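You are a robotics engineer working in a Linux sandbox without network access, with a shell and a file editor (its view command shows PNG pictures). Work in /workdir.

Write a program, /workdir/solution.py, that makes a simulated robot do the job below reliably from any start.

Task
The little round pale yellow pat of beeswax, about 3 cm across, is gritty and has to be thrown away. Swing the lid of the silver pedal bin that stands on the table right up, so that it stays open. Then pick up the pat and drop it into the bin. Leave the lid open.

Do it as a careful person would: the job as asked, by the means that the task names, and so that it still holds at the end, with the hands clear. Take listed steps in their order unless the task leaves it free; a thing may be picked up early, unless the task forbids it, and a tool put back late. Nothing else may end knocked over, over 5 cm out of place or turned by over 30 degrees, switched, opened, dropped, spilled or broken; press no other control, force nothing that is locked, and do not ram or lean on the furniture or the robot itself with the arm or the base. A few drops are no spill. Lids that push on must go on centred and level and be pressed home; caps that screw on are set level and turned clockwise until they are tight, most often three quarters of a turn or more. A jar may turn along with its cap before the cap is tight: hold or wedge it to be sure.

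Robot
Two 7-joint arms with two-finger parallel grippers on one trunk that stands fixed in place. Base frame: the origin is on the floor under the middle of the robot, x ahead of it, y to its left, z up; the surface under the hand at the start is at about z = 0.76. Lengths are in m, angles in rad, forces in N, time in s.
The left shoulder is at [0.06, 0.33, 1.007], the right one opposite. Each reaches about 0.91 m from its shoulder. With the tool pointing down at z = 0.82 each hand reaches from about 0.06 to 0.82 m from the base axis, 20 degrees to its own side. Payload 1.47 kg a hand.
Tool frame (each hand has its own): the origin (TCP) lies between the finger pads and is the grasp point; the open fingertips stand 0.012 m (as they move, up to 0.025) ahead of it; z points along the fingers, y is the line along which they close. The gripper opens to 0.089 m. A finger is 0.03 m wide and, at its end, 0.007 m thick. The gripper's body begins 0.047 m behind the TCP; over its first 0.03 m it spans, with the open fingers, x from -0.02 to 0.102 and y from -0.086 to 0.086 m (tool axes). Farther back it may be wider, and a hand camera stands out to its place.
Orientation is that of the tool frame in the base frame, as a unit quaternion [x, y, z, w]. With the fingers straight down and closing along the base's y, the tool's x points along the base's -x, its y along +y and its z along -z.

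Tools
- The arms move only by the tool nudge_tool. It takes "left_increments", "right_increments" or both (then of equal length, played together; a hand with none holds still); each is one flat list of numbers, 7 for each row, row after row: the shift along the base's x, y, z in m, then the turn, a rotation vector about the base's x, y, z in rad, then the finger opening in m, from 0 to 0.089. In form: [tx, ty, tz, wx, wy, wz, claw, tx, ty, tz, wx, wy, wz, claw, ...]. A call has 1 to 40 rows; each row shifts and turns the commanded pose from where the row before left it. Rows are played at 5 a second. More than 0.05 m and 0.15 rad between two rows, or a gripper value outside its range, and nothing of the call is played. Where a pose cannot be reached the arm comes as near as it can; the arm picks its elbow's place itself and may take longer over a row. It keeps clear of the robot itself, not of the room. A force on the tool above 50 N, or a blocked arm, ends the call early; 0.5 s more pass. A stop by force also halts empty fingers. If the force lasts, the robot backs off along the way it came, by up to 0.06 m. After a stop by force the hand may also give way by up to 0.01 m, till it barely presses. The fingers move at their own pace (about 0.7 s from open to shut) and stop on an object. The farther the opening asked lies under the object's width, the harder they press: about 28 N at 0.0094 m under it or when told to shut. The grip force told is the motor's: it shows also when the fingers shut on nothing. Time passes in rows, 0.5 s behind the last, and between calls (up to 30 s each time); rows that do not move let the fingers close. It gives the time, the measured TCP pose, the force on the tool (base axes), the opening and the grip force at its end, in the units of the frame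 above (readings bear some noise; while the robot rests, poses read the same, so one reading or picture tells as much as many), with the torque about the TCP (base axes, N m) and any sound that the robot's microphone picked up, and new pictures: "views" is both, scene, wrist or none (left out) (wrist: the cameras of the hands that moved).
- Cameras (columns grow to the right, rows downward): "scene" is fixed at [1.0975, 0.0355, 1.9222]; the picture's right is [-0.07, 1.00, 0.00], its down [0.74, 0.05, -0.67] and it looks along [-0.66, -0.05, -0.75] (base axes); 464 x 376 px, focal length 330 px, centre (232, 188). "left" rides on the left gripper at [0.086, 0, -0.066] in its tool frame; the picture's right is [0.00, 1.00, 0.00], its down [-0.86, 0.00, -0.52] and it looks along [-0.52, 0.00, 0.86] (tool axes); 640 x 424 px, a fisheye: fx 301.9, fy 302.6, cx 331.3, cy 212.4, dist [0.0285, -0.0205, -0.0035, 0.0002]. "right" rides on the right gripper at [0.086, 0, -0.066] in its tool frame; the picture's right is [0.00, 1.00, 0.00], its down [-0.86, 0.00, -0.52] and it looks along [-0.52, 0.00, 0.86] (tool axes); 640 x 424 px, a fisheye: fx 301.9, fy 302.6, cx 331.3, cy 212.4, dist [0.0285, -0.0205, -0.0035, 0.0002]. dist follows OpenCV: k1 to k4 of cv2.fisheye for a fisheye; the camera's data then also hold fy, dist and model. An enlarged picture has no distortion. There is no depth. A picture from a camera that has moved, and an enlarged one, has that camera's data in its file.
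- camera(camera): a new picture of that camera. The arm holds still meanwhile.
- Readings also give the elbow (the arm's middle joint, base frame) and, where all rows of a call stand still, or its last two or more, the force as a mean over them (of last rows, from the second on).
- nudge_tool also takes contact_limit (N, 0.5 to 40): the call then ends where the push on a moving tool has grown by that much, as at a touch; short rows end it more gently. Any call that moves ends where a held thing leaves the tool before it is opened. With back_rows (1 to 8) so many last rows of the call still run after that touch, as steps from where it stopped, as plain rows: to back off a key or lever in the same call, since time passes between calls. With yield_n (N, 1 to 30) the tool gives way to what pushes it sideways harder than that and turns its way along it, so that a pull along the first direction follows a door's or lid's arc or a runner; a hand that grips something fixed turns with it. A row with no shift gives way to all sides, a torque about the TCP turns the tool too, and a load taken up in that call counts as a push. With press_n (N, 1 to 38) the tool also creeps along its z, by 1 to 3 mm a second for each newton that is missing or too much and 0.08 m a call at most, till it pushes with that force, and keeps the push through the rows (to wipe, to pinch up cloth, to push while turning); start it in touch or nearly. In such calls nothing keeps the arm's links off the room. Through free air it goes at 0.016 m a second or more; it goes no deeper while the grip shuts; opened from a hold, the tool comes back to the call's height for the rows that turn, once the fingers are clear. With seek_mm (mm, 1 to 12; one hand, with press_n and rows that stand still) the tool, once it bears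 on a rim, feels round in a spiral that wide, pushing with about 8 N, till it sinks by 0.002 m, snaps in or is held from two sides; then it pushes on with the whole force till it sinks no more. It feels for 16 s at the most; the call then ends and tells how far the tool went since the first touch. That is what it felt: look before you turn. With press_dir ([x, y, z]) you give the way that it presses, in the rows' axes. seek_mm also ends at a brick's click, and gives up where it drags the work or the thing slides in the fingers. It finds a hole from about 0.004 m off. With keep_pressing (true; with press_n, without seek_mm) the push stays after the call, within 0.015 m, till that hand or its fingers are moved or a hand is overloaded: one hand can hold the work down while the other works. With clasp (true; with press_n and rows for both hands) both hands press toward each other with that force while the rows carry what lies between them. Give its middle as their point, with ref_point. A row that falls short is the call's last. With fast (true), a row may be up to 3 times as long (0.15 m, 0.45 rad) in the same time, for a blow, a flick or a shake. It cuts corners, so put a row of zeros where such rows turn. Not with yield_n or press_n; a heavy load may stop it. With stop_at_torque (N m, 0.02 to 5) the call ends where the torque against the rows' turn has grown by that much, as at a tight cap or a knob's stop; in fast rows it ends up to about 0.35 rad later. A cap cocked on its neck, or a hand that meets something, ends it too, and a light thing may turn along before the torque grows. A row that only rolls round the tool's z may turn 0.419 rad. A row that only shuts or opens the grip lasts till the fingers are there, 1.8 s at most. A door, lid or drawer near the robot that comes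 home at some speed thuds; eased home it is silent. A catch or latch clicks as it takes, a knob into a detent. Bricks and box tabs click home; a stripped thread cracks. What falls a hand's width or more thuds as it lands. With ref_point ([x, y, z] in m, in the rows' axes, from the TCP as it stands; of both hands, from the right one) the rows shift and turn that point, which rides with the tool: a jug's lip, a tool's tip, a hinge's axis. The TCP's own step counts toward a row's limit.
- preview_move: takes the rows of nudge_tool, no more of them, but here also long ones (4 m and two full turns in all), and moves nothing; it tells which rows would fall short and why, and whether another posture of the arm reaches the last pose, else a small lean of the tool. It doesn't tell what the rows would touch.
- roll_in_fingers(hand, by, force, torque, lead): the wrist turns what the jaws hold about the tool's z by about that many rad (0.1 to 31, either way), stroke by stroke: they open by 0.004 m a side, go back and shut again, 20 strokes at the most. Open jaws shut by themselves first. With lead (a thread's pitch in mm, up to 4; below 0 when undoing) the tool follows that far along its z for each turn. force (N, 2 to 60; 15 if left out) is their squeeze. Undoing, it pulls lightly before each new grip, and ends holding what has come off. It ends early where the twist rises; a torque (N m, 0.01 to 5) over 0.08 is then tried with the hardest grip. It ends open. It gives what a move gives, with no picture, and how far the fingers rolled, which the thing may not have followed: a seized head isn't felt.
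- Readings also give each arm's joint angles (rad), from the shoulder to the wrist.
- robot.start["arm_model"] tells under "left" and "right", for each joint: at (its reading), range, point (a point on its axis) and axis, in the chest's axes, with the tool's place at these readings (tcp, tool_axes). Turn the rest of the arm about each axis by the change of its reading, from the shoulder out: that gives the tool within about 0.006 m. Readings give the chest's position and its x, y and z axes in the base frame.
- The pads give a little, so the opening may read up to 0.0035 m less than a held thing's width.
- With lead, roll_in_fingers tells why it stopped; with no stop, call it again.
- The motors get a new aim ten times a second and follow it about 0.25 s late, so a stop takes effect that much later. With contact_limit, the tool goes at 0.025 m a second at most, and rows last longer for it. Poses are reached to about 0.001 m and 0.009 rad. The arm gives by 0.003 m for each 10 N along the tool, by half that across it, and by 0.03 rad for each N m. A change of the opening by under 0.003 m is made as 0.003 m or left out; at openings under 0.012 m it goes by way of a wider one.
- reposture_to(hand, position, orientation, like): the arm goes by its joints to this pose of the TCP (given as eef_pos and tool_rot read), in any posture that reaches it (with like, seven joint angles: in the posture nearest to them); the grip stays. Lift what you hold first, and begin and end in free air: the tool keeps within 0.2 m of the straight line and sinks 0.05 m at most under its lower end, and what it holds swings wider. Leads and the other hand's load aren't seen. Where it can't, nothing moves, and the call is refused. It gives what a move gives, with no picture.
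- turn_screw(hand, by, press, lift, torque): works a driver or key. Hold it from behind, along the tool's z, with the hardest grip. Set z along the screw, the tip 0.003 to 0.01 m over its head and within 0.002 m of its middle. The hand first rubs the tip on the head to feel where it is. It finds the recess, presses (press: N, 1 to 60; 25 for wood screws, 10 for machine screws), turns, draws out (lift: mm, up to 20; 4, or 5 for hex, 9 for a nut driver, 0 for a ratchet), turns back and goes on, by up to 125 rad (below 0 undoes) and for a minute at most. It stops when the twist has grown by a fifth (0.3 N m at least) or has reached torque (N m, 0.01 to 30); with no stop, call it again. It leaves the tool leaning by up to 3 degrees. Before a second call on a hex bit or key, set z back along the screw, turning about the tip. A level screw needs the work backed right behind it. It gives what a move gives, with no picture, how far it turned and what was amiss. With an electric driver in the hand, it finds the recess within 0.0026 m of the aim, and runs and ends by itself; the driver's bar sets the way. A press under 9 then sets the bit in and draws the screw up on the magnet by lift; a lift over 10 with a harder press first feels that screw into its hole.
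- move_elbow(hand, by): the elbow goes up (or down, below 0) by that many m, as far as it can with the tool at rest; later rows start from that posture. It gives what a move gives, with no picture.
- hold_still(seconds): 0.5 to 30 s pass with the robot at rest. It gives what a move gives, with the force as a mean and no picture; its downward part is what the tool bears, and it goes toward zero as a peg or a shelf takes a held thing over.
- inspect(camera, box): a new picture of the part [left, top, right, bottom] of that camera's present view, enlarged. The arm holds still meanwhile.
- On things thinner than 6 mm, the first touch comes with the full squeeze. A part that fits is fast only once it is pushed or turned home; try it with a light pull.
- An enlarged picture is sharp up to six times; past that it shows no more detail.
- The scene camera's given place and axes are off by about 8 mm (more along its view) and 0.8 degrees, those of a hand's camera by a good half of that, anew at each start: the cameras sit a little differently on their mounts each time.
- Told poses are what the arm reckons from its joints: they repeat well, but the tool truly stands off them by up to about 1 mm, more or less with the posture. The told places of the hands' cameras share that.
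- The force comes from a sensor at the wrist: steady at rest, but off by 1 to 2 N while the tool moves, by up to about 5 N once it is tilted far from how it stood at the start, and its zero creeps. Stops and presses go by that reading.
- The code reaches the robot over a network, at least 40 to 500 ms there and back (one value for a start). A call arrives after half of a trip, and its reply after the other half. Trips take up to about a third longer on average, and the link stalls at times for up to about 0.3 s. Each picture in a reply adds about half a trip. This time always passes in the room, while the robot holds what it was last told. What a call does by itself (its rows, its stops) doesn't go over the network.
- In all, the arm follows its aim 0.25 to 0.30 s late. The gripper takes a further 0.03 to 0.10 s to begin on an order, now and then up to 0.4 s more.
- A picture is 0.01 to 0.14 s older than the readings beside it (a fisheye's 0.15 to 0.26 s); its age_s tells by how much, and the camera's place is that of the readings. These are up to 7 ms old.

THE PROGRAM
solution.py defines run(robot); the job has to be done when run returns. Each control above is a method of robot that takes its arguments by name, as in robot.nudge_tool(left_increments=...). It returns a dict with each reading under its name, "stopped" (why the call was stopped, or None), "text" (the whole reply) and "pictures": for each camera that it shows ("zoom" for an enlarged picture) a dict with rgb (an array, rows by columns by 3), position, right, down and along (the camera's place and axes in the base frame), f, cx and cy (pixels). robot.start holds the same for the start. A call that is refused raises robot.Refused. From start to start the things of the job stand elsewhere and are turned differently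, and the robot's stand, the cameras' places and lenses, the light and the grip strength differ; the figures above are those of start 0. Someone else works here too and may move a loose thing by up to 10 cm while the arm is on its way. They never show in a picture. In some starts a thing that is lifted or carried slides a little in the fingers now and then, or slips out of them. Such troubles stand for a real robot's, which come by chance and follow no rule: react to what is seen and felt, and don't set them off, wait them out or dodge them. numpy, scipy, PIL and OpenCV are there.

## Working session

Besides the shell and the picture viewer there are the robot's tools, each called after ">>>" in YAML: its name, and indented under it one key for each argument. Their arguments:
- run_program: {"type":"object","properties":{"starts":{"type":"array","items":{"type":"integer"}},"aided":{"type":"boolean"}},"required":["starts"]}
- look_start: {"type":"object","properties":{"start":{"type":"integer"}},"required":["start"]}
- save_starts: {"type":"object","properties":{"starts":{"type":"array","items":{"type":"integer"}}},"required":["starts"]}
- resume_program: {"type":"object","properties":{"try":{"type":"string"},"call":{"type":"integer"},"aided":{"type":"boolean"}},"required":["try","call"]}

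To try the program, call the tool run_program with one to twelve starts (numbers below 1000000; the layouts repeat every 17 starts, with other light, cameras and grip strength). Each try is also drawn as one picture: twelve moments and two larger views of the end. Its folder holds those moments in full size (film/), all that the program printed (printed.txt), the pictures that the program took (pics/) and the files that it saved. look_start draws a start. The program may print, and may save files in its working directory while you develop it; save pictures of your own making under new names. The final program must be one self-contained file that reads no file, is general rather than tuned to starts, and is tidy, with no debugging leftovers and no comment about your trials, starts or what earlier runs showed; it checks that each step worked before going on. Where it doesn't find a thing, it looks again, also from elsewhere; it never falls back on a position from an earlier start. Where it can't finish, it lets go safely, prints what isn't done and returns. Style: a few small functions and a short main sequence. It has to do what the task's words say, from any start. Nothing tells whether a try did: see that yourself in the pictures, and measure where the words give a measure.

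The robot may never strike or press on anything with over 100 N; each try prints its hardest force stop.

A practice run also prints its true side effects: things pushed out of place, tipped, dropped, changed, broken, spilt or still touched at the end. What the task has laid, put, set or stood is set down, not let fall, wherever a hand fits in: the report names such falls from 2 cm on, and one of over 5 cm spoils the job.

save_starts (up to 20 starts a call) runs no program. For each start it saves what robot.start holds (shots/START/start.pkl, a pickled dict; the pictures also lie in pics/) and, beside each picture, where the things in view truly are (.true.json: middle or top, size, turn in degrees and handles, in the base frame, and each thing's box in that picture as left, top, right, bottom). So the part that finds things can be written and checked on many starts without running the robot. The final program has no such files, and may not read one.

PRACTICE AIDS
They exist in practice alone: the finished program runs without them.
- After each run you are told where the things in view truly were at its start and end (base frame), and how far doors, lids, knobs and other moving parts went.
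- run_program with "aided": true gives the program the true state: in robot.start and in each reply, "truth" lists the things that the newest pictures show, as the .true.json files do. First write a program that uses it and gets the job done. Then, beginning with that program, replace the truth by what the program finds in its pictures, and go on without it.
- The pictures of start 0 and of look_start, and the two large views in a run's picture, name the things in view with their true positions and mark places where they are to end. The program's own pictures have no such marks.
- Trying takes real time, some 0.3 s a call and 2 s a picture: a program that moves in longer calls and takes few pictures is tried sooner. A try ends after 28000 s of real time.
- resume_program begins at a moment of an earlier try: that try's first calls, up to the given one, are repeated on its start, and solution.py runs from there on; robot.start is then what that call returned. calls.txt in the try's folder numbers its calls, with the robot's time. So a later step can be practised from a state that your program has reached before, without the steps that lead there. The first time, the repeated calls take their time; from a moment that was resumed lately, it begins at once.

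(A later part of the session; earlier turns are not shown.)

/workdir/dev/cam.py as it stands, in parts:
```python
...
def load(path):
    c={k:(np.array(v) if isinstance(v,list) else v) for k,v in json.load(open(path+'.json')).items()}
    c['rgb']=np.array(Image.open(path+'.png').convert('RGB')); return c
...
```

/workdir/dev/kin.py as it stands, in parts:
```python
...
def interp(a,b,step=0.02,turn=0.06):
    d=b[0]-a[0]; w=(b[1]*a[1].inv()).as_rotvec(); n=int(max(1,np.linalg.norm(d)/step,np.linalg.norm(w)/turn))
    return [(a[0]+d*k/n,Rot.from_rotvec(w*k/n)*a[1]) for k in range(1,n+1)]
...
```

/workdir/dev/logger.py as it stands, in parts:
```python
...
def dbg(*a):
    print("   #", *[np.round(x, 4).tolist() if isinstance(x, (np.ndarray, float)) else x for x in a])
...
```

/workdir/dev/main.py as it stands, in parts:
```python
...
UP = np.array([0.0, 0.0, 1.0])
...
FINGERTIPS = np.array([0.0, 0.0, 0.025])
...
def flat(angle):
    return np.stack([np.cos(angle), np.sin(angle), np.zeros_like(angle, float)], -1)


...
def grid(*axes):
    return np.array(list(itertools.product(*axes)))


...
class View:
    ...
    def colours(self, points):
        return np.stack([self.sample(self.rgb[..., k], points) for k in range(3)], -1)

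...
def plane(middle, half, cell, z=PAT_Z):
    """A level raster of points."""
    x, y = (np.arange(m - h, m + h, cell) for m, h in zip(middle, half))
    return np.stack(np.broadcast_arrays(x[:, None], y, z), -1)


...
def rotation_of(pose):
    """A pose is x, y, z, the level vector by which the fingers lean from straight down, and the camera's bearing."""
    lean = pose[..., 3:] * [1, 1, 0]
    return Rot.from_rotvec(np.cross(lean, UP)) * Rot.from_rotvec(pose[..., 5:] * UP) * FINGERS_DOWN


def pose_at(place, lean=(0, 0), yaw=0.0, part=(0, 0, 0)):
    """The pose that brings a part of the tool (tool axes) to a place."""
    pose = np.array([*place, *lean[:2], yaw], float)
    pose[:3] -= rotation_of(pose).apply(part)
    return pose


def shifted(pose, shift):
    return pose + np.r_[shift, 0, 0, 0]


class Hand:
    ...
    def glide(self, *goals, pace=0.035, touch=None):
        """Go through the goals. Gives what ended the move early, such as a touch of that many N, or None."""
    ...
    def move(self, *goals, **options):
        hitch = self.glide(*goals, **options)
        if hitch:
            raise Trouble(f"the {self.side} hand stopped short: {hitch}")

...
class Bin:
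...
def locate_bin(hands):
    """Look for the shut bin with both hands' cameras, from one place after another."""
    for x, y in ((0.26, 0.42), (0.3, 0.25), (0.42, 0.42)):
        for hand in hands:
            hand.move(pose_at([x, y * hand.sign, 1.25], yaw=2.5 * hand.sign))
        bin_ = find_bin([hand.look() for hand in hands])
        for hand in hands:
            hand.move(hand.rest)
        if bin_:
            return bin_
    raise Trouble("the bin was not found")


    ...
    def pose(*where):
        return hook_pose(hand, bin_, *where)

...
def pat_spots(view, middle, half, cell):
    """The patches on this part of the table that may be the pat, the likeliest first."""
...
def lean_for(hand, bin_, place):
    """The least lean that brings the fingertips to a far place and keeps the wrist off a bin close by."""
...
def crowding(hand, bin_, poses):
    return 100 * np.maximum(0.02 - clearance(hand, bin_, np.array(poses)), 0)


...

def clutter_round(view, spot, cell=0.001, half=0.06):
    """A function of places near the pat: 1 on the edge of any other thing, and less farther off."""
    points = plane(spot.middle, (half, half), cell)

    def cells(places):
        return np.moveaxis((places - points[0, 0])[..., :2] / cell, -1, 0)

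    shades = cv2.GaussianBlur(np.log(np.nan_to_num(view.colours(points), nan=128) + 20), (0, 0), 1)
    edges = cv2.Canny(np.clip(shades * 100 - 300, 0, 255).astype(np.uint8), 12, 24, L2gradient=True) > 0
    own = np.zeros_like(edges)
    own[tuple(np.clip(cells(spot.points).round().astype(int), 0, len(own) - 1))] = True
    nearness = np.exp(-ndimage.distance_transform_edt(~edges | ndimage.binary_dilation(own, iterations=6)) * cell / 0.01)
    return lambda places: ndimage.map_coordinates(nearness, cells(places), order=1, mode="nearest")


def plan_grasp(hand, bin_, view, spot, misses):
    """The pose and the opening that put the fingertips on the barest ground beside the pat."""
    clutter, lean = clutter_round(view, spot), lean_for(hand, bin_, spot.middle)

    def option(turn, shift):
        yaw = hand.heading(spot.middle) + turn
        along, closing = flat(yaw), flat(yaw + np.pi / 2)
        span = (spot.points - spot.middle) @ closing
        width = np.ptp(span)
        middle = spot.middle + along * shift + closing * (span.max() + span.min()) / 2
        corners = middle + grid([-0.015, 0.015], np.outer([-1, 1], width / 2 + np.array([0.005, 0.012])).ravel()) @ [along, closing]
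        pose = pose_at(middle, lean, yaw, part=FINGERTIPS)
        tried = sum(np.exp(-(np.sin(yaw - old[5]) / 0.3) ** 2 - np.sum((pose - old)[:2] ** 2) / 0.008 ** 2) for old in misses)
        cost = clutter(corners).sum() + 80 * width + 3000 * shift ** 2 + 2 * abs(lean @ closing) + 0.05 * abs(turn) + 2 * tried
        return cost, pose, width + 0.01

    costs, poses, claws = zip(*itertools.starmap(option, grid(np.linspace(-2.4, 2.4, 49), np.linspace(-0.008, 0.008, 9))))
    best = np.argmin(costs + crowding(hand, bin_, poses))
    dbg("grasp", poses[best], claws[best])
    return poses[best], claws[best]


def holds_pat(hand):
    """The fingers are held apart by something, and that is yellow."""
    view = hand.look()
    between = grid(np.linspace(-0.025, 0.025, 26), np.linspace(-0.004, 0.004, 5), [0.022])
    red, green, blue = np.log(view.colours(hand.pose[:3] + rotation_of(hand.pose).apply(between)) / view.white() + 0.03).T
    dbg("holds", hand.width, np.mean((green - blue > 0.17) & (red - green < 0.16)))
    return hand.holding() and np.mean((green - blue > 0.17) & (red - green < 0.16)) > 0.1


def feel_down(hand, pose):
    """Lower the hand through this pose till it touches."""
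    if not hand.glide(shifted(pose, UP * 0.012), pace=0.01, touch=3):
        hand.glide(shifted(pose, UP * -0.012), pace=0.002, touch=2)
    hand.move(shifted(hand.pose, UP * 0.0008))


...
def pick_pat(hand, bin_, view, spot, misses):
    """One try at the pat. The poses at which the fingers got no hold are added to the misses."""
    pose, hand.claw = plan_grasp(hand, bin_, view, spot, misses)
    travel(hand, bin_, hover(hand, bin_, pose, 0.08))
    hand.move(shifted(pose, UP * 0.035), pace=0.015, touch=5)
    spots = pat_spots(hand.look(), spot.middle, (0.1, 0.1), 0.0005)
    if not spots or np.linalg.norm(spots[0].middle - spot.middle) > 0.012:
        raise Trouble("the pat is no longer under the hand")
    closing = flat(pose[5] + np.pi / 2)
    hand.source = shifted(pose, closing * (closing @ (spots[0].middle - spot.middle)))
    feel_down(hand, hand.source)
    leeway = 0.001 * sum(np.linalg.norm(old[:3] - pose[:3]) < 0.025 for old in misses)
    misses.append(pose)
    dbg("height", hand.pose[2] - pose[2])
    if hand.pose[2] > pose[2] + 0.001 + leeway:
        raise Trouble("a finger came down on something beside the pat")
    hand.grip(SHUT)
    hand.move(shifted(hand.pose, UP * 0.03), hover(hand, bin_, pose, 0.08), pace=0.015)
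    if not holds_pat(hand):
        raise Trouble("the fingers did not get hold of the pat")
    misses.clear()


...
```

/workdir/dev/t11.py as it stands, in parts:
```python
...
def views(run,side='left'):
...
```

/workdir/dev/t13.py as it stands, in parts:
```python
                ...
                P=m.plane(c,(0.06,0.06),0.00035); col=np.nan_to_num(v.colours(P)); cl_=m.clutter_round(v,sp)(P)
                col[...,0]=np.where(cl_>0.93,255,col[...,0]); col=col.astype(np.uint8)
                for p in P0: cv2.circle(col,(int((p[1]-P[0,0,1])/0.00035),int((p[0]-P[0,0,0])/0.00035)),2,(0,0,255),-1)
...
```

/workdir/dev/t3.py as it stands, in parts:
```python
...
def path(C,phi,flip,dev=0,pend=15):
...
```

View /workdir/pics/a.png

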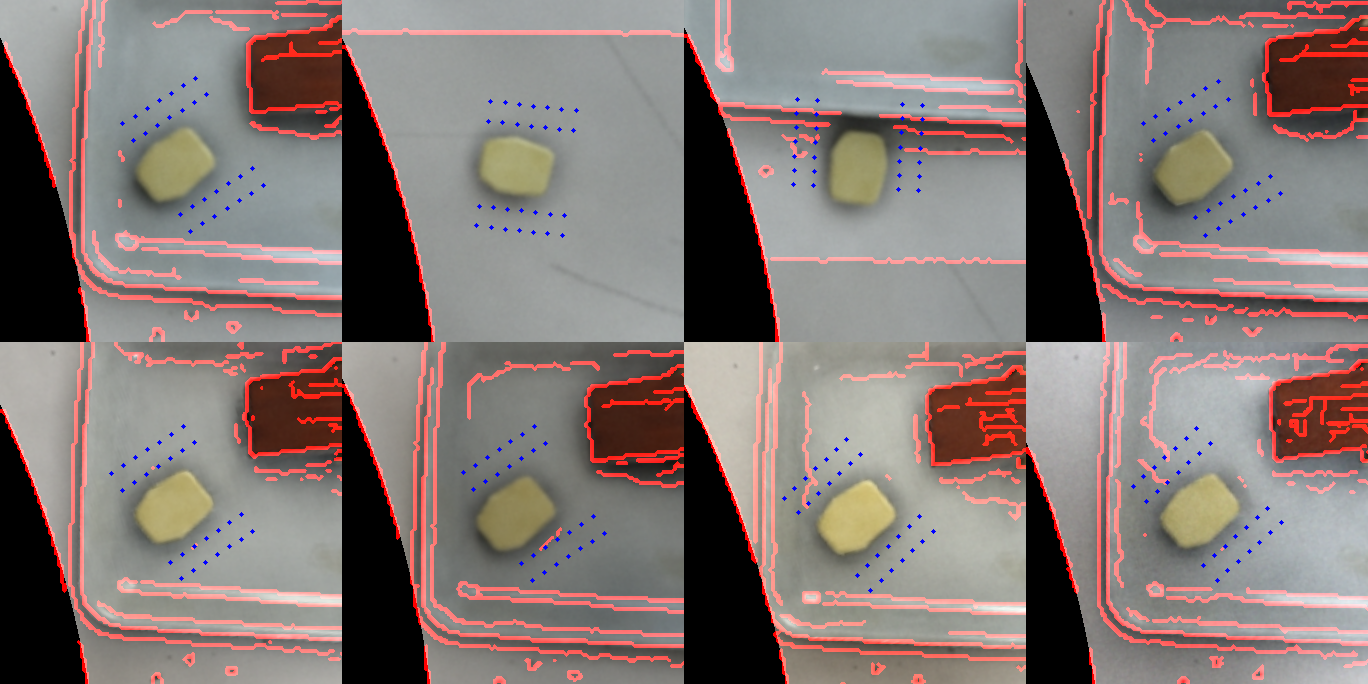

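```bash
cd /workdir && python - <<'EOF'
import pickle,json,numpy as np
for run in ['009_start13','009_start3']:
    start,LOG=pickle.load(open(f'/workdir/runs/{run}/log.pkl','rb'))
    for n,name,r,T in LOG:
        if 'left_torque' in r and r['left_eef_pos'][2]<0.83 and n<58: print(n,r['left_eef_pos'][2],r['left_contact_force'],r['left_torque'],(r['stopped'] or '')[:200], [k for k in r if 'mean' in k])
import glob
f=sorted(glob.glob('shots/3/pics/*left.true.json'))[0]
d=json.load(open(f))
d=d if isinstance(d,list) else d.get('things',d)
for t in d:
    c=t.get('centre') or t.get('top')
    if c and abs(c[0]-0.72)<0.17 and abs(c[1]-0.15)<0.22: print({k:v for k,v in t.items() if k not in('box','corners')})
EOF
```

```text
29 0.828 [0.0, -0.2, 0.0] [0.03, -0.01, 0.0]  []
30 0.8277 [-0.1, -0.2, -0.2] [0.03, -0.01, 0.0]  ['left_mean force', 'right_mean force']
32 0.8068 [-0.2, -0.3, -0.1] [0.03, -0.03, 0.01]  []
33 0.7989 [-0.2, 0.2, -0.1] [0.04, -0.02, 0.01] stopped in row 7 (left hand): the force on the tool changed by as much as was asked; the commanded pose now lies on the row's line, as far along as the tool got []
34 0.8005 [-0.1, -0.2, -0.4] [0.04, -0.02, 0.01]  []
35 0.8004 [-0.1, -0.3, -0.3] [0.05, -0.02, 0.01]  ['left_mean force', 'right_mean force']
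36 0.8299 [0.0, -0.1, -0.3] [0.01, 0.0, 0.0]  []
37 0.8297 [0.1, -0.2, -0.2] [0.04, 0.02, 0.0]  ['left_mean force', 'right_mean force']
39 0.8047 [-0.2, -0.2, -0.3] [0.03, -0.05, 0.0]  []
40 0.8048 [0.0, -0.3, -0.3] [0.04, -0.02, 0.01]  ['left_mean force', 'right_mean force']
50 0.8266 [0.0, -0.1, -0.1] [0.01, -0.01, 0.01]  []
51 0.8266 [0.1, -0.1, -0.2] [0.01, 0.0, 0.01]  ['left_mean force', 'right_mean force']
53 0.8077 [0.1, -0.2, -0.2] [0.03, 0.01, 0.0]  []
54 0.7945 [0.0, -0.1, -0.2] [0.05, -0.01, 0.0] stopped in row 9 (left hand): the force on the tool changed by as much as was asked; the commanded pose now lies on the row's line, as far along as the tool got []
55 0.7961 [0.1, -0.1, -0.2] [0.01, 0.01, 0.0]  []
56 0.7959 [0.2, 0.0, 0.0] [0.01, 0.02, 0.0]  ['left_mean force', 'right_mean force']
57 0.8256 [0.2, -0.3, -0.4] [0.05, 0.01, 0.0]  []
33 0.8272 [-0.1, 0.6, 0.0] [-0.09, 0.0, 0.0]  []
34 0.8273 [-0.1, 0.2, 0.2] [-0.04, 0.0, 0.0]  ['left_mean force', 'right_mean force']
36 0.8082 [0.3, 0.6, -0.2] [-0.09, 0.03, 0.01]  []
37 0.7983 [-0.2, 1.2, -0.1] [-0.04, -0.03, 0.01] stopped in row 7 (left hand): the force on the tool changed by as much as was asked; the commanded pose now lies on the row's line, as far along as the tool got []
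38 0.7996 [-0.3, 0.3, -0.3] [-0.05, -0.04, 0.0]  []
39 0.7997 [-0.3, 0.6, -0.3] [-0.09, -0.04, 0.01]  ['left_mean force', 'right_mean force']
40 0.8296 [0.4, 0.7, -0.2] [-0.09, 0.07, 0.0]  []
41 0.8292 [0.4, 0.3, 0.0] [-0.04, 0.07, 0.0]  ['left_mean force', 'right_mean force']
43 0.8042 [-0.2, 0.2, 0.0] [-0.03, -0.02, 0.0]  []
44 0.8041 [0.0, 0.6, 0.4] [-0.08, 0.0, 0.01]  ['left_mean force', 'right_mean force']
54 0.8274 [-0.2, 0.4, 0.1] [-0.06, -0.02, -0.01]  []
55 0.8278 [-0.2, 0.5, 0.1] [-0.07, -0.02, 0.0]  ['left_mean force', 'right_mean force']
57 0.8076 [0.0, 0.5, 0.2] [-0.06, 0.0, 0.0]  []
{'name': 'pat of beeswax', 'centre': [0.719, 0.123, 0.769], 'size': [0.026, 0.021, 0.008], 'yaw': -125.0, 'tilt': 0, 'foot_top_z': [0.765, 0.773]}
```

```bash
cd /workdir && cat > dev/t14.py <<'EOF'
from t11 import *
for n,v,r,T in views('009_start13'):
    if 0.93<v.position[2]<0.98: break
c=np.array(T['pat of beeswax'][0])
P=m.plane(c+[0.01,0.06,0],(0.13,0.15),0.0003); col=np.nan_to_num(v.colours(P)).astype(np.uint8)[::-1].copy()
for d in np.arange(-0.1,0.21,0.02):
    j=int((c[1]+d-P[0,0,1])/0.0003); i=len(P)-1-int((c[0]+d-P[0,0,0])/0.0003)
    cv2.line(col,(j,0),(j,15),(255,0,0)); cv2.putText(col,f'{d*1000:.0f}',(j,28),0,0.4,(255,0,0))
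    cv2.line(col,(0,i),(15,i),(255,0,0)); cv2.putText(col,f'{d*1000:.0f}',(16,i),0,0.4,(255,0,0))
Image.fromarray(col).save('pics/a.png'); print(v.position-c)
EOF
python dev/t14.py
```

```text
[-0.01368315 -0.01845087  0.17490851]
```

View /workdir/pics/a.png

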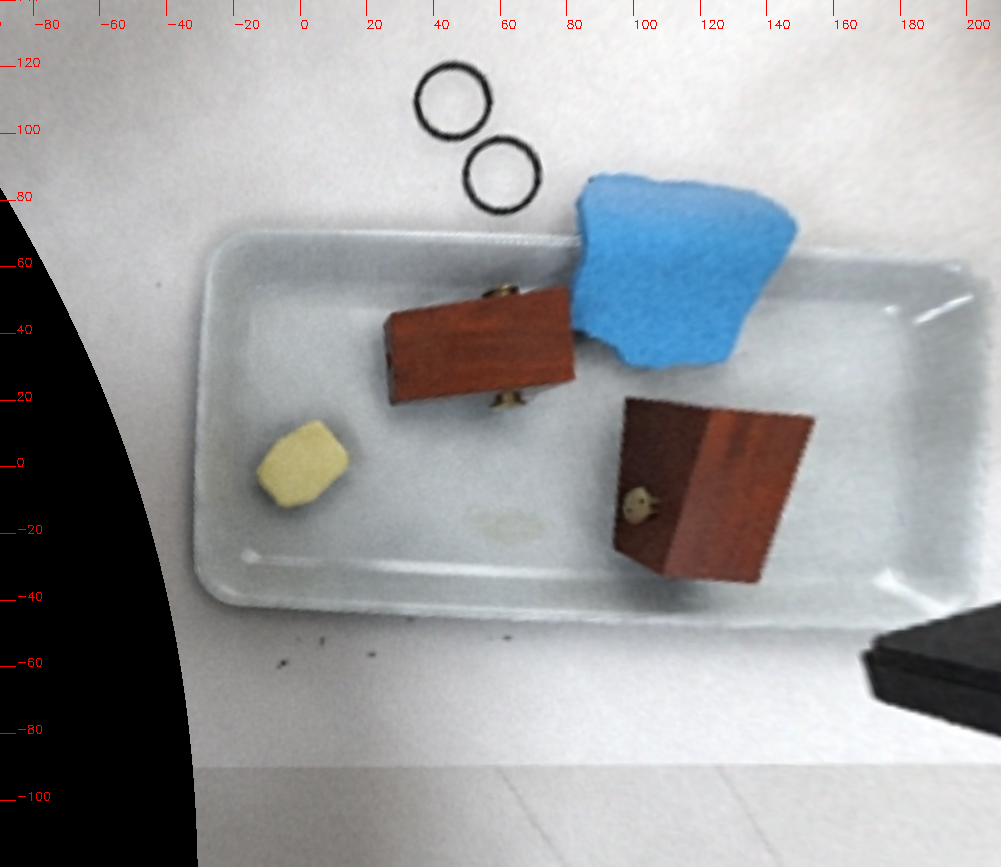

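```bash
cd /workdir && cat > dev/t15.py <<'EOF'
from t11 import *
import os
CELL=0.0005
def height(p):
    x=p[...,0]+0.04*p[...,1]; y=p[...,1]-0.035*p[...,0]
    d=np.minimum.reduce([x+0.0395,0.068-x,y+0.031,0.195-y])
    h=np.where(d<0,-0.005,np.clip(1.1*(0.0135-d),0,0.012))
    X,Y=p[...,0],p[...,1]
    for x0,x1,y0,y1,z in((0.018,0.05,0.024,0.078,0.022),(-0.028,0.02,0.094,0.125,0.035),(0.03,0.087,0.082,0.145,0.01)):
        h=np.where((X>x0)&(X<x1)&(Y>y0)&(Y<y1),z,h)
    return h
def build():
    B=[]
    for run in ['008_start2','009_start0','009_start1','009_start3','009_start11','009_start13']:
        for n,v,r,T in views(run):
            if 0.93<v.position[2]<0.98: break
        c=np.array(T['pat of beeswax'][0]); sp=m.pat_spots(v,c,(0.16,0.16),0.0006)[0]; c=sp.middle
        P=m.plane(c,(0.2,0.2),CELL); col=v.colours(P); bad=np.isnan(col[...,0])
        idx=ndimage.distance_transform_edt(bad,return_indices=True)[1]; col=col[tuple(idx)]
        own=np.zeros(bad.shape,bool); own[tuple(np.round((sp.points-P[0,0])[:,:2]/CELL).astype(int).T)]=True; own=ndimage.binary_closing(own,iterations=2)
        dist=ndimage.distance_transform_edt(~own)*CELL
        # take out the pat and its halo
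        ring=(P[...,1]>c[1])&(P[...,0]<c[0]+0.012)&(P[...,0]>c[0]-0.02)
        g=col.mean(2); ds=np.arange(0.002,0.016,0.001); prof=np.array([np.median(g[ring&(abs(dist-d)<0.0006)]) for d in ds]); prof/=prof[-1]
        halo=np.interp(dist,ds,prof); bg=col/halo[...,None]
        inp=cv2.inpaint(np.clip(bg,0,255).astype(np.uint8),(dist<0.004).astype(np.uint8),5,cv2.INPAINT_TELEA).astype(np.float32)
        bg=np.where((dist<0.004)[...,None],cv2.GaussianBlur(inp,(0,0),2),bg)
        B.append((bg,col,dist,ds,prof,sp.points-sp.middle))
    return B
if os.path.exists('dev/bg.pkl'): B=pickle.load(open('dev/bg.pkl','rb'))
else: B=build(); pickle.dump(B,open('dev/bg.pkl','wb'))
ORG=np.array([0.70,0.22,0])
class Fake:
    def __init__(s,k,pos,ang):
        s.b=B[k]; s.pos=np.r_[pos,0]; s.R=Rot.from_rotvec([0,0,ang])
        s.points=s.R.apply(s.b[5])+s.pos+ORG+[0,0,0.768]; s.middle=s.points.mean(0)
    def colours(s,P):
        bg,col,dist,ds,prof,_=s.b; p=P-ORG; q=s.R.inv().apply((p-s.pos).reshape(-1,3)).reshape(p.shape)
        f=lambda im,p:ndimage.map_coordinates(im,np.moveaxis((p[...,:2]+0.2)/CELL,-1,0),order=1,mode='nearest')
        d=f(dist,q); w=np.clip((0.003-d)/0.001,0,1)[...,None]
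        return w*np.stack([f(col[...,k],q) for k in range(3)],-1)+(1-w)*np.stack([f(bg[...,k],p) for k in range(3)],-1)*np.interp(d,ds,prof)[...,None]
def cases():
    rng=np.random.default_rng(0); out={'corner':[],'corner turned':[],'in dish':[],'outside':[]}
    for k in range(6):
        for j in range(4): out['corner'].append(Fake(k,rng.normal(0,0.001,2)*(j>0),0))
    for name,n in(('corner turned',24),('in dish',48),('outside',48)):
        while len(out[name])<n:
            pos=rng.uniform(-0.004,0.004,2) if name=='corner turned' else rng.uniform([-0.075,-0.055],[0.1,0.1])
            f=Fake(rng.integers(6),pos,rng.uniform(0,6.28)); h=height(f.points-ORG)
            if np.ptp(h)<0.001 and abs(h[0]-(-0.005 if name=='outside' else 0))<0.001: out[name].append(f)
    return out
class H:
    shoulder=np.array([0.06,0.33,1.007]); sign=1
    heading=m.Hand.heading
def rise(f,pose,claw):
    tips=pose[:3]+m.rotation_of(pose).apply(m.FINGERTIPS); al,cl=m.flat(pose[5]),m.flat(pose[5]+np.pi/2)
    pts=tips+m.grid(np.linspace(-.015,.015,7),[-claw/2-.007,-claw/2,claw/2,claw/2+.007])@[al,cl]
    return (height(pts-ORG).max()-height(f.pos))*1000
if __name__=='__main__':
    C=cases(); ims=[]
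    for name in C:
        ims.append(np.hstack([f.colours(m.plane(f.middle,(0.06,0.06),0.0006))[::-1][:200,:200] for f in C[name][::4][:6]]))
    Image.fromarray(np.clip(np.vstack(ims),0,255).astype(np.uint8)).save('pics/a.png')
EOF
export MALLOC_MMAP_THRESHOLD_=1000000000 MALLOC_TRIM_THRESHOLD_=1000000000 OMP_NUM_THREADS=1; rm pics/a.png; python dev/t15.py; nproc
```

```text
1
```

View /workdir/pics/a.png

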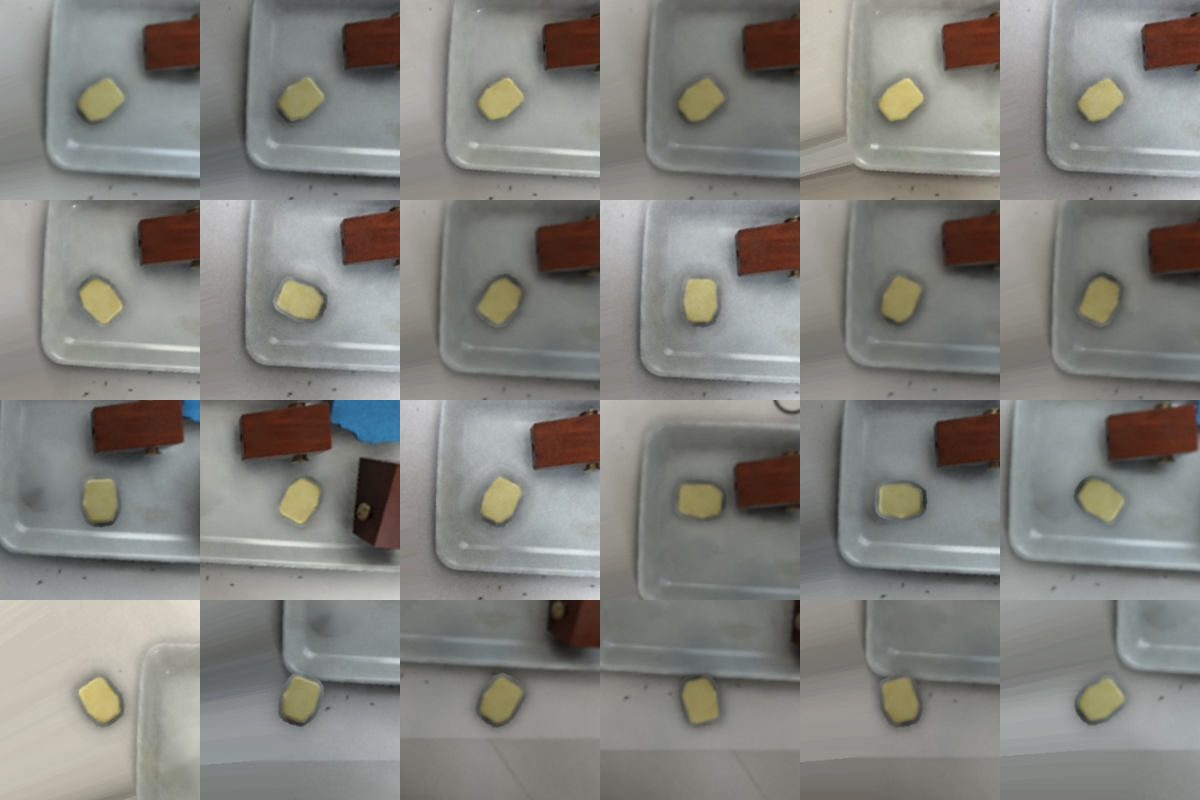

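```bash
cd /workdir && cat > dev/t16.py <<'EOF'
from t15 import *
import itertools
C=cases(); cell=0.001
OPT=m.grid(np.radians(np.arange(0,180,6)),np.linspace(-0.008,0.008,9))
D=[]
for name in C:
    for f in C[name]:
        P=m.plane(f.middle,(0.06,0.06),cell); col=f.colours(P)
        own=np.zeros(P.shape[:2],bool); own[tuple(np.round((f.points-P[0,0])[:,:2]/cell).astype(int).T)]=True
        al,cl=m.flat(OPT[:,0]),m.flat(OPT[:,0]+np.pi/2); span=cl@(f.points-f.middle).T; w=np.ptp(span,1)
        mid=f.middle+al*OPT[:,1:]+cl*((span.max(1)+span.min(1))/2)[:,None]
        a=np.linspace(-.015,.015,7)
        pts=np.stack([mid+al*u+cl*(sg*(w/2+o))[:,None] for u in a for sg in(-1,1) for o in(0.005,0.012)],1)
        r=(height(pts-ORG).max(1)-height(f.pos))*1000
        D.append(dict(name=name,col=col,own=own,w=w,cells=np.moveaxis((pts-P[0,0])[...,:2]/cell,-1,0),r=r,mid=mid))
def grad(d):
    sh=np.log(d['col']+20); return np.max([ndimage.gaussian_gradient_magnitude(sh[...,k],1.2) for k in range(3)],0)
for d in D: d['g']=grad(d); d['dist']=ndimage.distance_transform_edt(~d['own'])
def energy(d,floor,cap,halo,sig):
    e=np.clip((d['g']-floor)/(cap-floor),0,1); k=(d['dist']>halo)*1.0
    return ndimage.gaussian_filter(e*k,sig)/ndimage.gaussian_filter(k,sig).clip(0.2)
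def ridge(d,lo,halo,sig):
    sh=cv2.GaussianBlur(np.log(d['col']+20).astype(np.float32),(0,0),1)
    e=(cv2.Canny(np.clip(sh*100-300,0,255).astype(np.uint8),lo,2*lo,L2gradient=True)>0)&(d['dist']>halo)
    return ndimage.gaussian_filter(e*4.0,sig)
def near(d,lo,halo,lam):
    sh=cv2.GaussianBlur(np.log(d['col']+20).astype(np.float32),(0,0),1)
    e=(cv2.Canny(np.clip(sh*100-300,0,255).astype(np.uint8),lo,2*lo,L2gradient=True)>0)&(d['dist']>halo)
    return np.exp(-ndimage.distance_transform_edt(~e)/lam)*0.6
def evaluate(F,ww,ws,mx=0.5,sy=0.3,sp=0.008,tw=1):
    res={}
    for d,b in zip(D,F):
        cost=mx*b.max(1)+(1-mx)*b.mean(1)*2+ww*d['w']+ws*OPT[:,1]**2
        n=9; first=None
        for t in range(8):
            i=cost.argmin(); first=d['r'][i] if first is None else first
            if d['r'][i]<=3+t*0.7: n=t+1; break
            cost=cost+tw*np.exp(-(np.sin(OPT[:,0]-OPT[i,0])/sy)**2-np.sum((d['mid']-d['mid'][i])**2,1)/sp**2)
        res.setdefault(d['name'],[]).append((n,first))
    return res
def show(tag,res): return tag+' | '+' | '.join(f"{np.mean([n==1 for n,_ in v]):.2f} {np.mean([n for n,_ in v]):.2f} {np.mean([n==9 for n,_ in v]):.2f}" for v in res.values())
if __name__=='__main__':
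    print({n:np.mean([d['r'].min()<=3 for d in D if d['name']==n]).round(2) for n in C})
    R=[]
    V=[(energy,a) for a in itertools.product([0.005,0.012],[0.03,0.06],[5,8],[4,7,10])]+[(ridge,a) for a in itertools.product([12,20,30],[3,5],[4,7,10])]+[(near,a) for a in itertools.product([20,30,40],[4,6],[8,16])]
    for fn,a in V:
        F=[ndimage.map_coordinates(fn(d,*a),d['cells'],order=1,mode='nearest') for d in D]
        for ww,ws,mx in itertools.product([3,10],[100,500],[0.3,1]):
            res=evaluate(F,ww,ws,mx); sc=sum(np.mean([n for n,_ in v])*k for v,k in zip(res.values(),(3,1,1,1)))
            R.append((sc,show(f'{fn.__name__}{a} {ww} {ws} {mx}',res)))
    R.sort()
    for fn in('energy','ridge','near'):
        for r in [r for r in R if r[1].startswith(fn)][:7]: print(round(r[0],2),r[1])
EOF
export MALLOC_MMAP_THRESHOLD_=1000000000 MALLOC_TRIM_THRESHOLD_=1000000000 OMP_NUM_THREADS=1; time python dev/t16.py
```

```text
{'corner': np.float64(1.0), 'corner turned': np.float64(0.96), 'in dish': np.float64(0.71), 'outside': np.float64(0.98)}
11.62 energy(0.005, 0.03, 8, 10) 3 100 0.3 | 0.96 1.04 0.00 | 0.46 2.71 0.08 | 0.52 4.12 0.33 | 0.77 1.67 0.04
11.65 energy(0.005, 0.03, 8, 10) 10 100 0.3 | 0.96 1.04 0.00 | 0.54 2.67 0.08 | 0.52 4.21 0.35 | 0.79 1.65 0.04
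11.69 energy(0.005, 0.03, 8, 10) 3 500 0.3 | 0.92 1.08 0.00 | 0.42 2.71 0.12 | 0.52 4.04 0.33 | 0.77 1.69 0.04
11.73 energy(0.005, 0.03, 8, 10) 10 500 0.3 | 0.92 1.08 0.00 | 0.50 2.54 0.08 | 0.52 4.27 0.38 | 0.79 1.67 0.04
11.88 energy(0.005, 0.03, 5, 4) 10 500 0.3 | 0.96 1.08 0.00 | 0.50 3.17 0.12 | 0.50 3.75 0.29 | 0.79 1.71 0.06
11.92 energy(0.005, 0.03, 5, 4) 10 100 0.3 | 0.96 1.08 0.00 | 0.50 3.25 0.04 | 0.50 3.71 0.29 | 0.79 1.71 0.06
12.0 energy(0.005, 0.03, 5, 4) 3 500 0.3 | 0.92 1.08 0.00 | 0.50 3.04 0.08 | 0.56 3.77 0.29 | 0.75 1.94 0.04
11.48 ridge(12, 3, 4) 3 100 0.3 | 0.71 1.38 0.00 | 0.42 2.38 0.00 | 0.58 3.79 0.31 | 0.96 1.19 0.02
11.6 ridge(12, 3, 4) 10 100 0.3 | 0.71 1.42 0.00 | 0.46 2.38 0.00 | 0.58 3.77 0.29 | 0.94 1.21 0.02
11.65 ridge(12, 3, 4) 10 500 0.3 | 0.67 1.50 0.00 | 0.42 2.33 0.00 | 0.60 3.60 0.27 | 0.94 1.21 0.02
11.67 ridge(12, 3, 4) 3 500 0.3 | 0.67 1.50 0.00 | 0.42 2.42 0.00 | 0.60 3.54 0.27 | 0.94 1.21 0.02
11.81 ridge(12, 5, 7) 10 100 0.3 | 0.54 1.54 0.00 | 0.50 2.33 0.00 | 0.58 3.65 0.31 | 0.94 1.21 0.02
12.17 ridge(12, 3, 7) 10 100 0.3 | 0.50 1.58 0.00 | 0.42 2.71 0.04 | 0.62 3.50 0.29 | 0.94 1.21 0.02
12.29 ridge(12, 5, 4) 10 100 0.3 | 0.54 1.75 0.00 | 0.50 2.17 0.00 | 0.60 3.67 0.29 | 0.94 1.21 0.02
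14.21 near(20, 6, 8) 3 100 0.3 | 0.50 2.12 0.04 | 0.46 2.88 0.04 | 0.67 3.52 0.29 | 0.90 1.44 0.02
14.48 near(20, 6, 8) 10 100 0.3 | 0.50 2.08 0.04 | 0.29 3.17 0.04 | 0.67 3.52 0.29 | 0.88 1.54 0.02
14.81 near(20, 4, 8) 3 100 0.3 | 0.42 2.04 0.00 | 0.38 3.54 0.08 | 0.65 3.54 0.29 | 0.83 1.60 0.02
14.81 near(20, 6, 16) 10 100 0.3 | 0.50 1.96 0.04 | 0.29 3.92 0.08 | 0.65 3.58 0.31 | 0.88 1.44 0.02
14.85 near(20, 6, 16) 3 100 0.3 | 0.50 2.12 0.04 | 0.42 3.54 0.12 | 0.67 3.54 0.29 | 0.90 1.40 0.02
14.85 near(30, 6, 8) 3 100 0.3 | 0.54 2.12 0.00 | 0.38 2.92 0.00 | 0.62 3.88 0.35 | 0.77 1.69 0.02
14.96 near(20, 4, 8) 10 100 0.3 | 0.50 1.96 0.00 | 0.38 3.92 0.17 | 0.62 3.60 0.29 | 0.85 1.56 0.02
real	0m37.981s
user	0m37.573s
sys	0m3.180s
```

```bash
cd /workdir && cat > dev/t17.py <<'EOF'
from t16 import *
D[:]=[d for d in D if d['r'].min()<=3]
def en2(d,floor,cap,halo,s1,s2,mix,sub):
    sh=np.log(d['col']+20); dist=np.round(d['dist']).astype(int)
    if sub:
        prof=np.stack([ndimage.median(sh[...,k],np.minimum(dist,16),np.arange(17)) for k in range(3)],-1)
        sh=sh-np.stack([np.interp(d['dist'],np.arange(17),prof[:,k]) for k in range(3)],-1)
    key=('g',sub)
    if key not in d: d[key]=np.max([ndimage.gaussian_gradient_magnitude(sh[...,k],1.2) for k in range(3)],0)
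    e=np.clip((d[key]-floor)/(cap-floor),0,1); k=(d['dist']>halo)*1.0
    f=lambda s:ndimage.gaussian_filter(e*k,s)/ndimage.gaussian_filter(k,s).clip(0.2)
    return mix*f(s1)+(1-mix)*f(s2)
R=[]
for a in itertools.product([0.003,0.006],[0.02,0.03],[4,6],[2,4],[9],[0.25,0.5,1],[0,1]):
    F=[ndimage.map_coordinates(en2(d,*a),d['cells'],order=1,mode='nearest') for d in D]
    for ww,ws,mx,tw in itertools.product([8],[200],[0,0.4],[0.15,1]):
        res=evaluate(F,ww,ws,mx,tw=tw); sc=sum(np.mean([n for n,_ in v])*k for v,k in zip(res.values(),(3,1,1,1)))
        R.append((sc,show(f'{a} {ww} {ws} {mx} {tw}',res)))
R.sort()
for r in R[:14]: print(round(r[0],2),r[1])
print([ (round(r[0],2),r[1]) for r in R if ', 0) ' in r[1]][:4])
EOF
export MALLOC_MMAP_THRESHOLD_=1000000000 MALLOC_TRIM_THRESHOLD_=1000000000 OMP_NUM_THREADS=1; time python dev/t17.py
```

```text
7.46 (0.006, 0.03, 6, 2, 9, 0.25, 1) 8 200 0 0.15 | 1.00 1.00 0.00 | 0.74 1.43 0.00 | 0.76 1.56 0.03 | 0.87 1.47 0.02
7.58 (0.006, 0.03, 4, 4, 9, 0.5, 0) 8 200 0 0.15 | 1.00 1.00 0.00 | 0.57 1.52 0.00 | 0.74 1.53 0.00 | 0.81 1.53 0.00
7.61 (0.006, 0.02, 4, 4, 9, 0.5, 1) 8 200 0 0.15 | 1.00 1.00 0.00 | 0.74 1.57 0.00 | 0.65 1.71 0.03 | 0.89 1.34 0.02
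7.64 (0.006, 0.03, 6, 4, 9, 0.5, 1) 8 200 0 0.15 | 1.00 1.00 0.00 | 0.74 1.48 0.00 | 0.74 1.68 0.03 | 0.87 1.49 0.04
7.66 (0.006, 0.02, 6, 4, 9, 0.25, 1) 8 200 0 0.15 | 1.00 1.00 0.00 | 0.70 1.57 0.00 | 0.65 1.74 0.00 | 0.89 1.36 0.02
7.67 (0.003, 0.03, 6, 4, 9, 0.5, 1) 8 200 0 0.15 | 1.00 1.00 0.00 | 0.70 1.57 0.00 | 0.74 1.68 0.03 | 0.89 1.43 0.02
7.67 (0.006, 0.02, 6, 2, 9, 0.25, 1) 8 200 0 0.15 | 1.00 1.00 0.00 | 0.74 1.52 0.00 | 0.65 1.76 0.00 | 0.91 1.38 0.02
7.68 (0.006, 0.03, 4, 4, 9, 0.5, 1) 8 200 0 0.15 | 1.00 1.00 0.00 | 0.74 1.57 0.00 | 0.74 1.65 0.03 | 0.87 1.47 0.04
7.68 (0.006, 0.02, 6, 4, 9, 0.5, 1) 8 200 0.4 0.15 | 1.00 1.00 0.00 | 0.70 1.39 0.00 | 0.71 1.82 0.03 | 0.87 1.47 0.02
7.69 (0.006, 0.02, 4, 4, 9, 0.25, 1) 8 200 0 0.15 | 1.00 1.00 0.00 | 0.70 1.61 0.00 | 0.68 1.76 0.03 | 0.89 1.32 0.02
7.71 (0.003, 0.02, 6, 4, 9, 0.25, 1) 8 200 0.4 0.15 | 1.00 1.00 0.00 | 0.74 1.52 0.00 | 0.68 1.82 0.00 | 0.89 1.36 0.02
7.72 (0.003, 0.02, 4, 4, 9, 0.5, 1) 8 200 0 0.15 | 1.00 1.00 0.00 | 0.65 1.65 0.00 | 0.65 1.71 0.03 | 0.87 1.36 0.02
7.73 (0.003, 0.02, 4, 4, 9, 0.25, 1) 8 200 0 0.15 | 1.00 1.00 0.00 | 0.65 1.65 0.00 | 0.68 1.74 0.03 | 0.87 1.34 0.02
7.74 (0.006, 0.02, 4, 4, 9, 0.25, 1) 8 200 0 1 | 1.00 1.00 0.00 | 0.70 1.83 0.04 | 0.68 1.68 0.00 | 0.89 1.23 0.00
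[(np.float64(7.58), '(0.006, 0.03, 4, 4, 9, 0.5, 0) 8 200 0 0.15 | 1.00 1.00 0.00 | 0.57 1.52 0.00 | 0.74 1.53 0.00 | 0.81 1.53 0.00'), (np.float64(7.77), '(0.006, 0.03, 4, 2, 9, 0.25, 0) 8 200 0 0.15 | 1.00 1.00 0.00 | 0.52 1.65 0.00 | 0.71 1.59 0.00 | 0.81 1.53 0.00'), (np.float64(7.81), '(0.003, 0.03, 4, 2, 9, 0.25, 0) 8 200 0 0.15 | 1.00 1.00 0.00 | 0.52 1.65 0.00 | 0.71 1.59 0.00 | 0.81 1.57 0.00'), (np.float64(7.84), '(0.003, 0.03, 4, 4, 9, 0.25, 0) 8 200 0 0.15 | 1.00 1.00 0.00 | 0.52 1.74 0.00 | 0.71 1.53 0.00 | 0.81 1.57 0.00')]
real	1m36.517s
user	1m35.017s
sys	0m1.484s
```

```bash
cd /workdir && python - <<'EOF'
s=open('dev/main.py').read()
a=s.index("def clutter_round"); b=s.index("def holds_pat")
s=s[:a]+'''def clutter_round(view, spot, cell=0.001, half=0.06):
    """A function of places near the pat: 0 on bare ground, up to 1 among the edges of other things."""
    points = plane(spot.middle, (half, half), cell)

    def cells(places):
        return np.moveaxis((places - points[0, 0])[..., :2] / cell, -1, 0)

    shades = np.log(np.nan_to_num(view.colours(points), nan=128) + 20)
    edges = np.max([ndimage.gaussian_gradient_magnitude(shades[..., k], 1.2) for k in range(3)], 0)
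    off_pat = np.ones_like(edges)
    off_pat[tuple(np.clip(cells(spot.points).round().astype(int), 0, len(edges) - 1))] = 0
    off_pat = 1.0 * (ndimage.distance_transform_edt(off_pat) > 4)
    edges = np.interp(edges, [0.006, 0.03], [0, 1]) * off_pat
    clutter = np.mean([ndimage.gaussian_filter(edges, blur) / ndimage.gaussian_filter(off_pat, blur).clip(0.2)
                       for blur in (4, 9)], 0)
    return lambda places: ndimage.map_coordinates(clutter, cells(places), order=1, mode="nearest")


def plan_grasp(hand, bin_, view, spot, misses):
    """The pose and the opening that put the fingertips on the barest ground beside the pat."""
    clutter, lean = clutter_round(view, spot), lean_for(hand, bin_, spot.middle)

    def option(turn, shift):
        yaw = hand.heading(spot.middle) + turn
        along, closing = flat(yaw), flat(yaw + np.pi / 2)
        span = (spot.points - spot.middle) @ closing
        width = np.ptp(span)
        middle = spot.middle + along * shift + closing * (span.max() + span.min()) / 2
        tips = grid(np.linspace(-0.015, 0.015, 7), np.outer([-1, 1], width / 2 + np.array([0.005, 0.012])).ravel())
        pose = pose_at(middle, lean, yaw, part=FINGERTIPS)
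        tried = sum(np.exp(-(np.sin(yaw - old[5]) / 0.3) ** 2 - np.sum((pose - old)[:2] ** 2) / 0.008 ** 2) for old in misses)
        cost = (2 * clutter(middle + tips @ [along, closing]).mean() + 8 * width + 200 * shift ** 2
                + 0.5 * abs(lean @ closing) + 0.005 * abs(turn) + 0.2 * tried)
        return cost, pose, width + 0.01

    costs, poses, claws = zip(*itertools.starmap(option, grid(np.linspace(-2.4, 2.4, 49), np.linspace(-0.008, 0.008, 9))))
    best = np.argmin(costs + crowding(hand, bin_, poses))
    dbg("grasp", poses[best], claws[best])
    return poses[best], claws[best]


'''+s[b:]
s=s.replace("""        hand.glide(shifted(pose, UP * -0.012), pace=0.002, touch=2)
    hand.move(shifted(hand.pose, UP * 0.0008))
""","""        hand.glide(shifted(pose, UP * -0.012), pace=0.002, touch=2)
""")
s=s.replace("hand.pose[2] > pose[2] + 0.001 + leeway","hand.pose[2] > pose[2] + leeway")
s=s.replace("((0.26, 0.42), (0.3, 0.25), (0.42, 0.42))","((0.3, 0.38), (0.42, 0.42), (0.24, 0.5))").replace("yaw=2.5 * hand.sign","yaw=3.0 * hand.sign")
open('dev/main.py','w').write(s)
EOF
cat dev/main.py dev/logger.py > solution.py
export MALLOC_MMAP_THRESHOLD_=1000000000 MALLOC_TRIM_THRESHOLD_=1000000000 OMP_NUM_THREADS=1
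sed -i 's/col\[...,0\]=np.where(cl_>0.93,255,col\[...,0\]);//' dev/t13.py; python dev/t13.py
cat > dev/t18.py <<'EOF'
from t11 import *
import time
from kin import arms, Arm
from t5 import truth
EOF
sed -n 1,25p dev/t5.py | cut -c1-200
```

```text
import sys; sys.path.insert(0,'/workdir/dev')
from cam import *
import pickle, itertools
from scipy.spatial.transform import Rotation as Rot
from scipy.ndimage import map_coordinates, gaussian_filter
def grey(c,P):
    if 'g' not in c: c['g']=gaussian_filter(c['rgb'].astype(np.float32).mean(2),0.8)
    uv=project(c,P); return map_coordinates(c['g'],[uv[...,1],uv[...,0]],order=1,mode='constant',cval=np.nan)
def search(score,guess,span,n,rounds):
    guess=np.array(guess,float); span=np.array(span,float)
    for k in range(rounds):
        g=np.array(list(itertools.product(*[np.linspace(-s,s,n) for s in span])))+guess
        v=score(g); guess=g[np.nanargmax(v)]; span=span*3/(n-1); n=7
    return guess,np.nanmax(v)
def mount(c,R,p,w):
    h=w/2; pts=[];ns=[]
    for s in (-1,1):
        for a,b,n,k in [((0.015,h+0.007,0.011),(0.015,h+0.007,0.0),(0,1,0),5),((0.015,h+0.006,0.012),(0.015,h+0.002,0.012),(0,0,1),6),
                    ((0.010,h,0.012),(-0.010,h,0.012),(0,-0.8,0.6),6),((-0.015,h,0.006),(-0.015,h,-0.02),(0,-1,0),6)]:
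            pts+=list(np.linspace(a,b,k)*[1,s,1]); ns+=[np.array(n)*[1,s,1]]*k
    pts=p+R.apply(pts); ns=R.apply(ns)*0.0006
    def score(g):
        P=pts-R.apply(g)[:,None]
        i=grey(c,P-ns); o=grey(c,P+ns)
        return np.nan_to_num(np.tanh((o-i)/90)).mean(1)  File "/workdir/dev/t13.py", line 29
    col=col.astype(np.uint8)
IndentationError: unexpected indent
```

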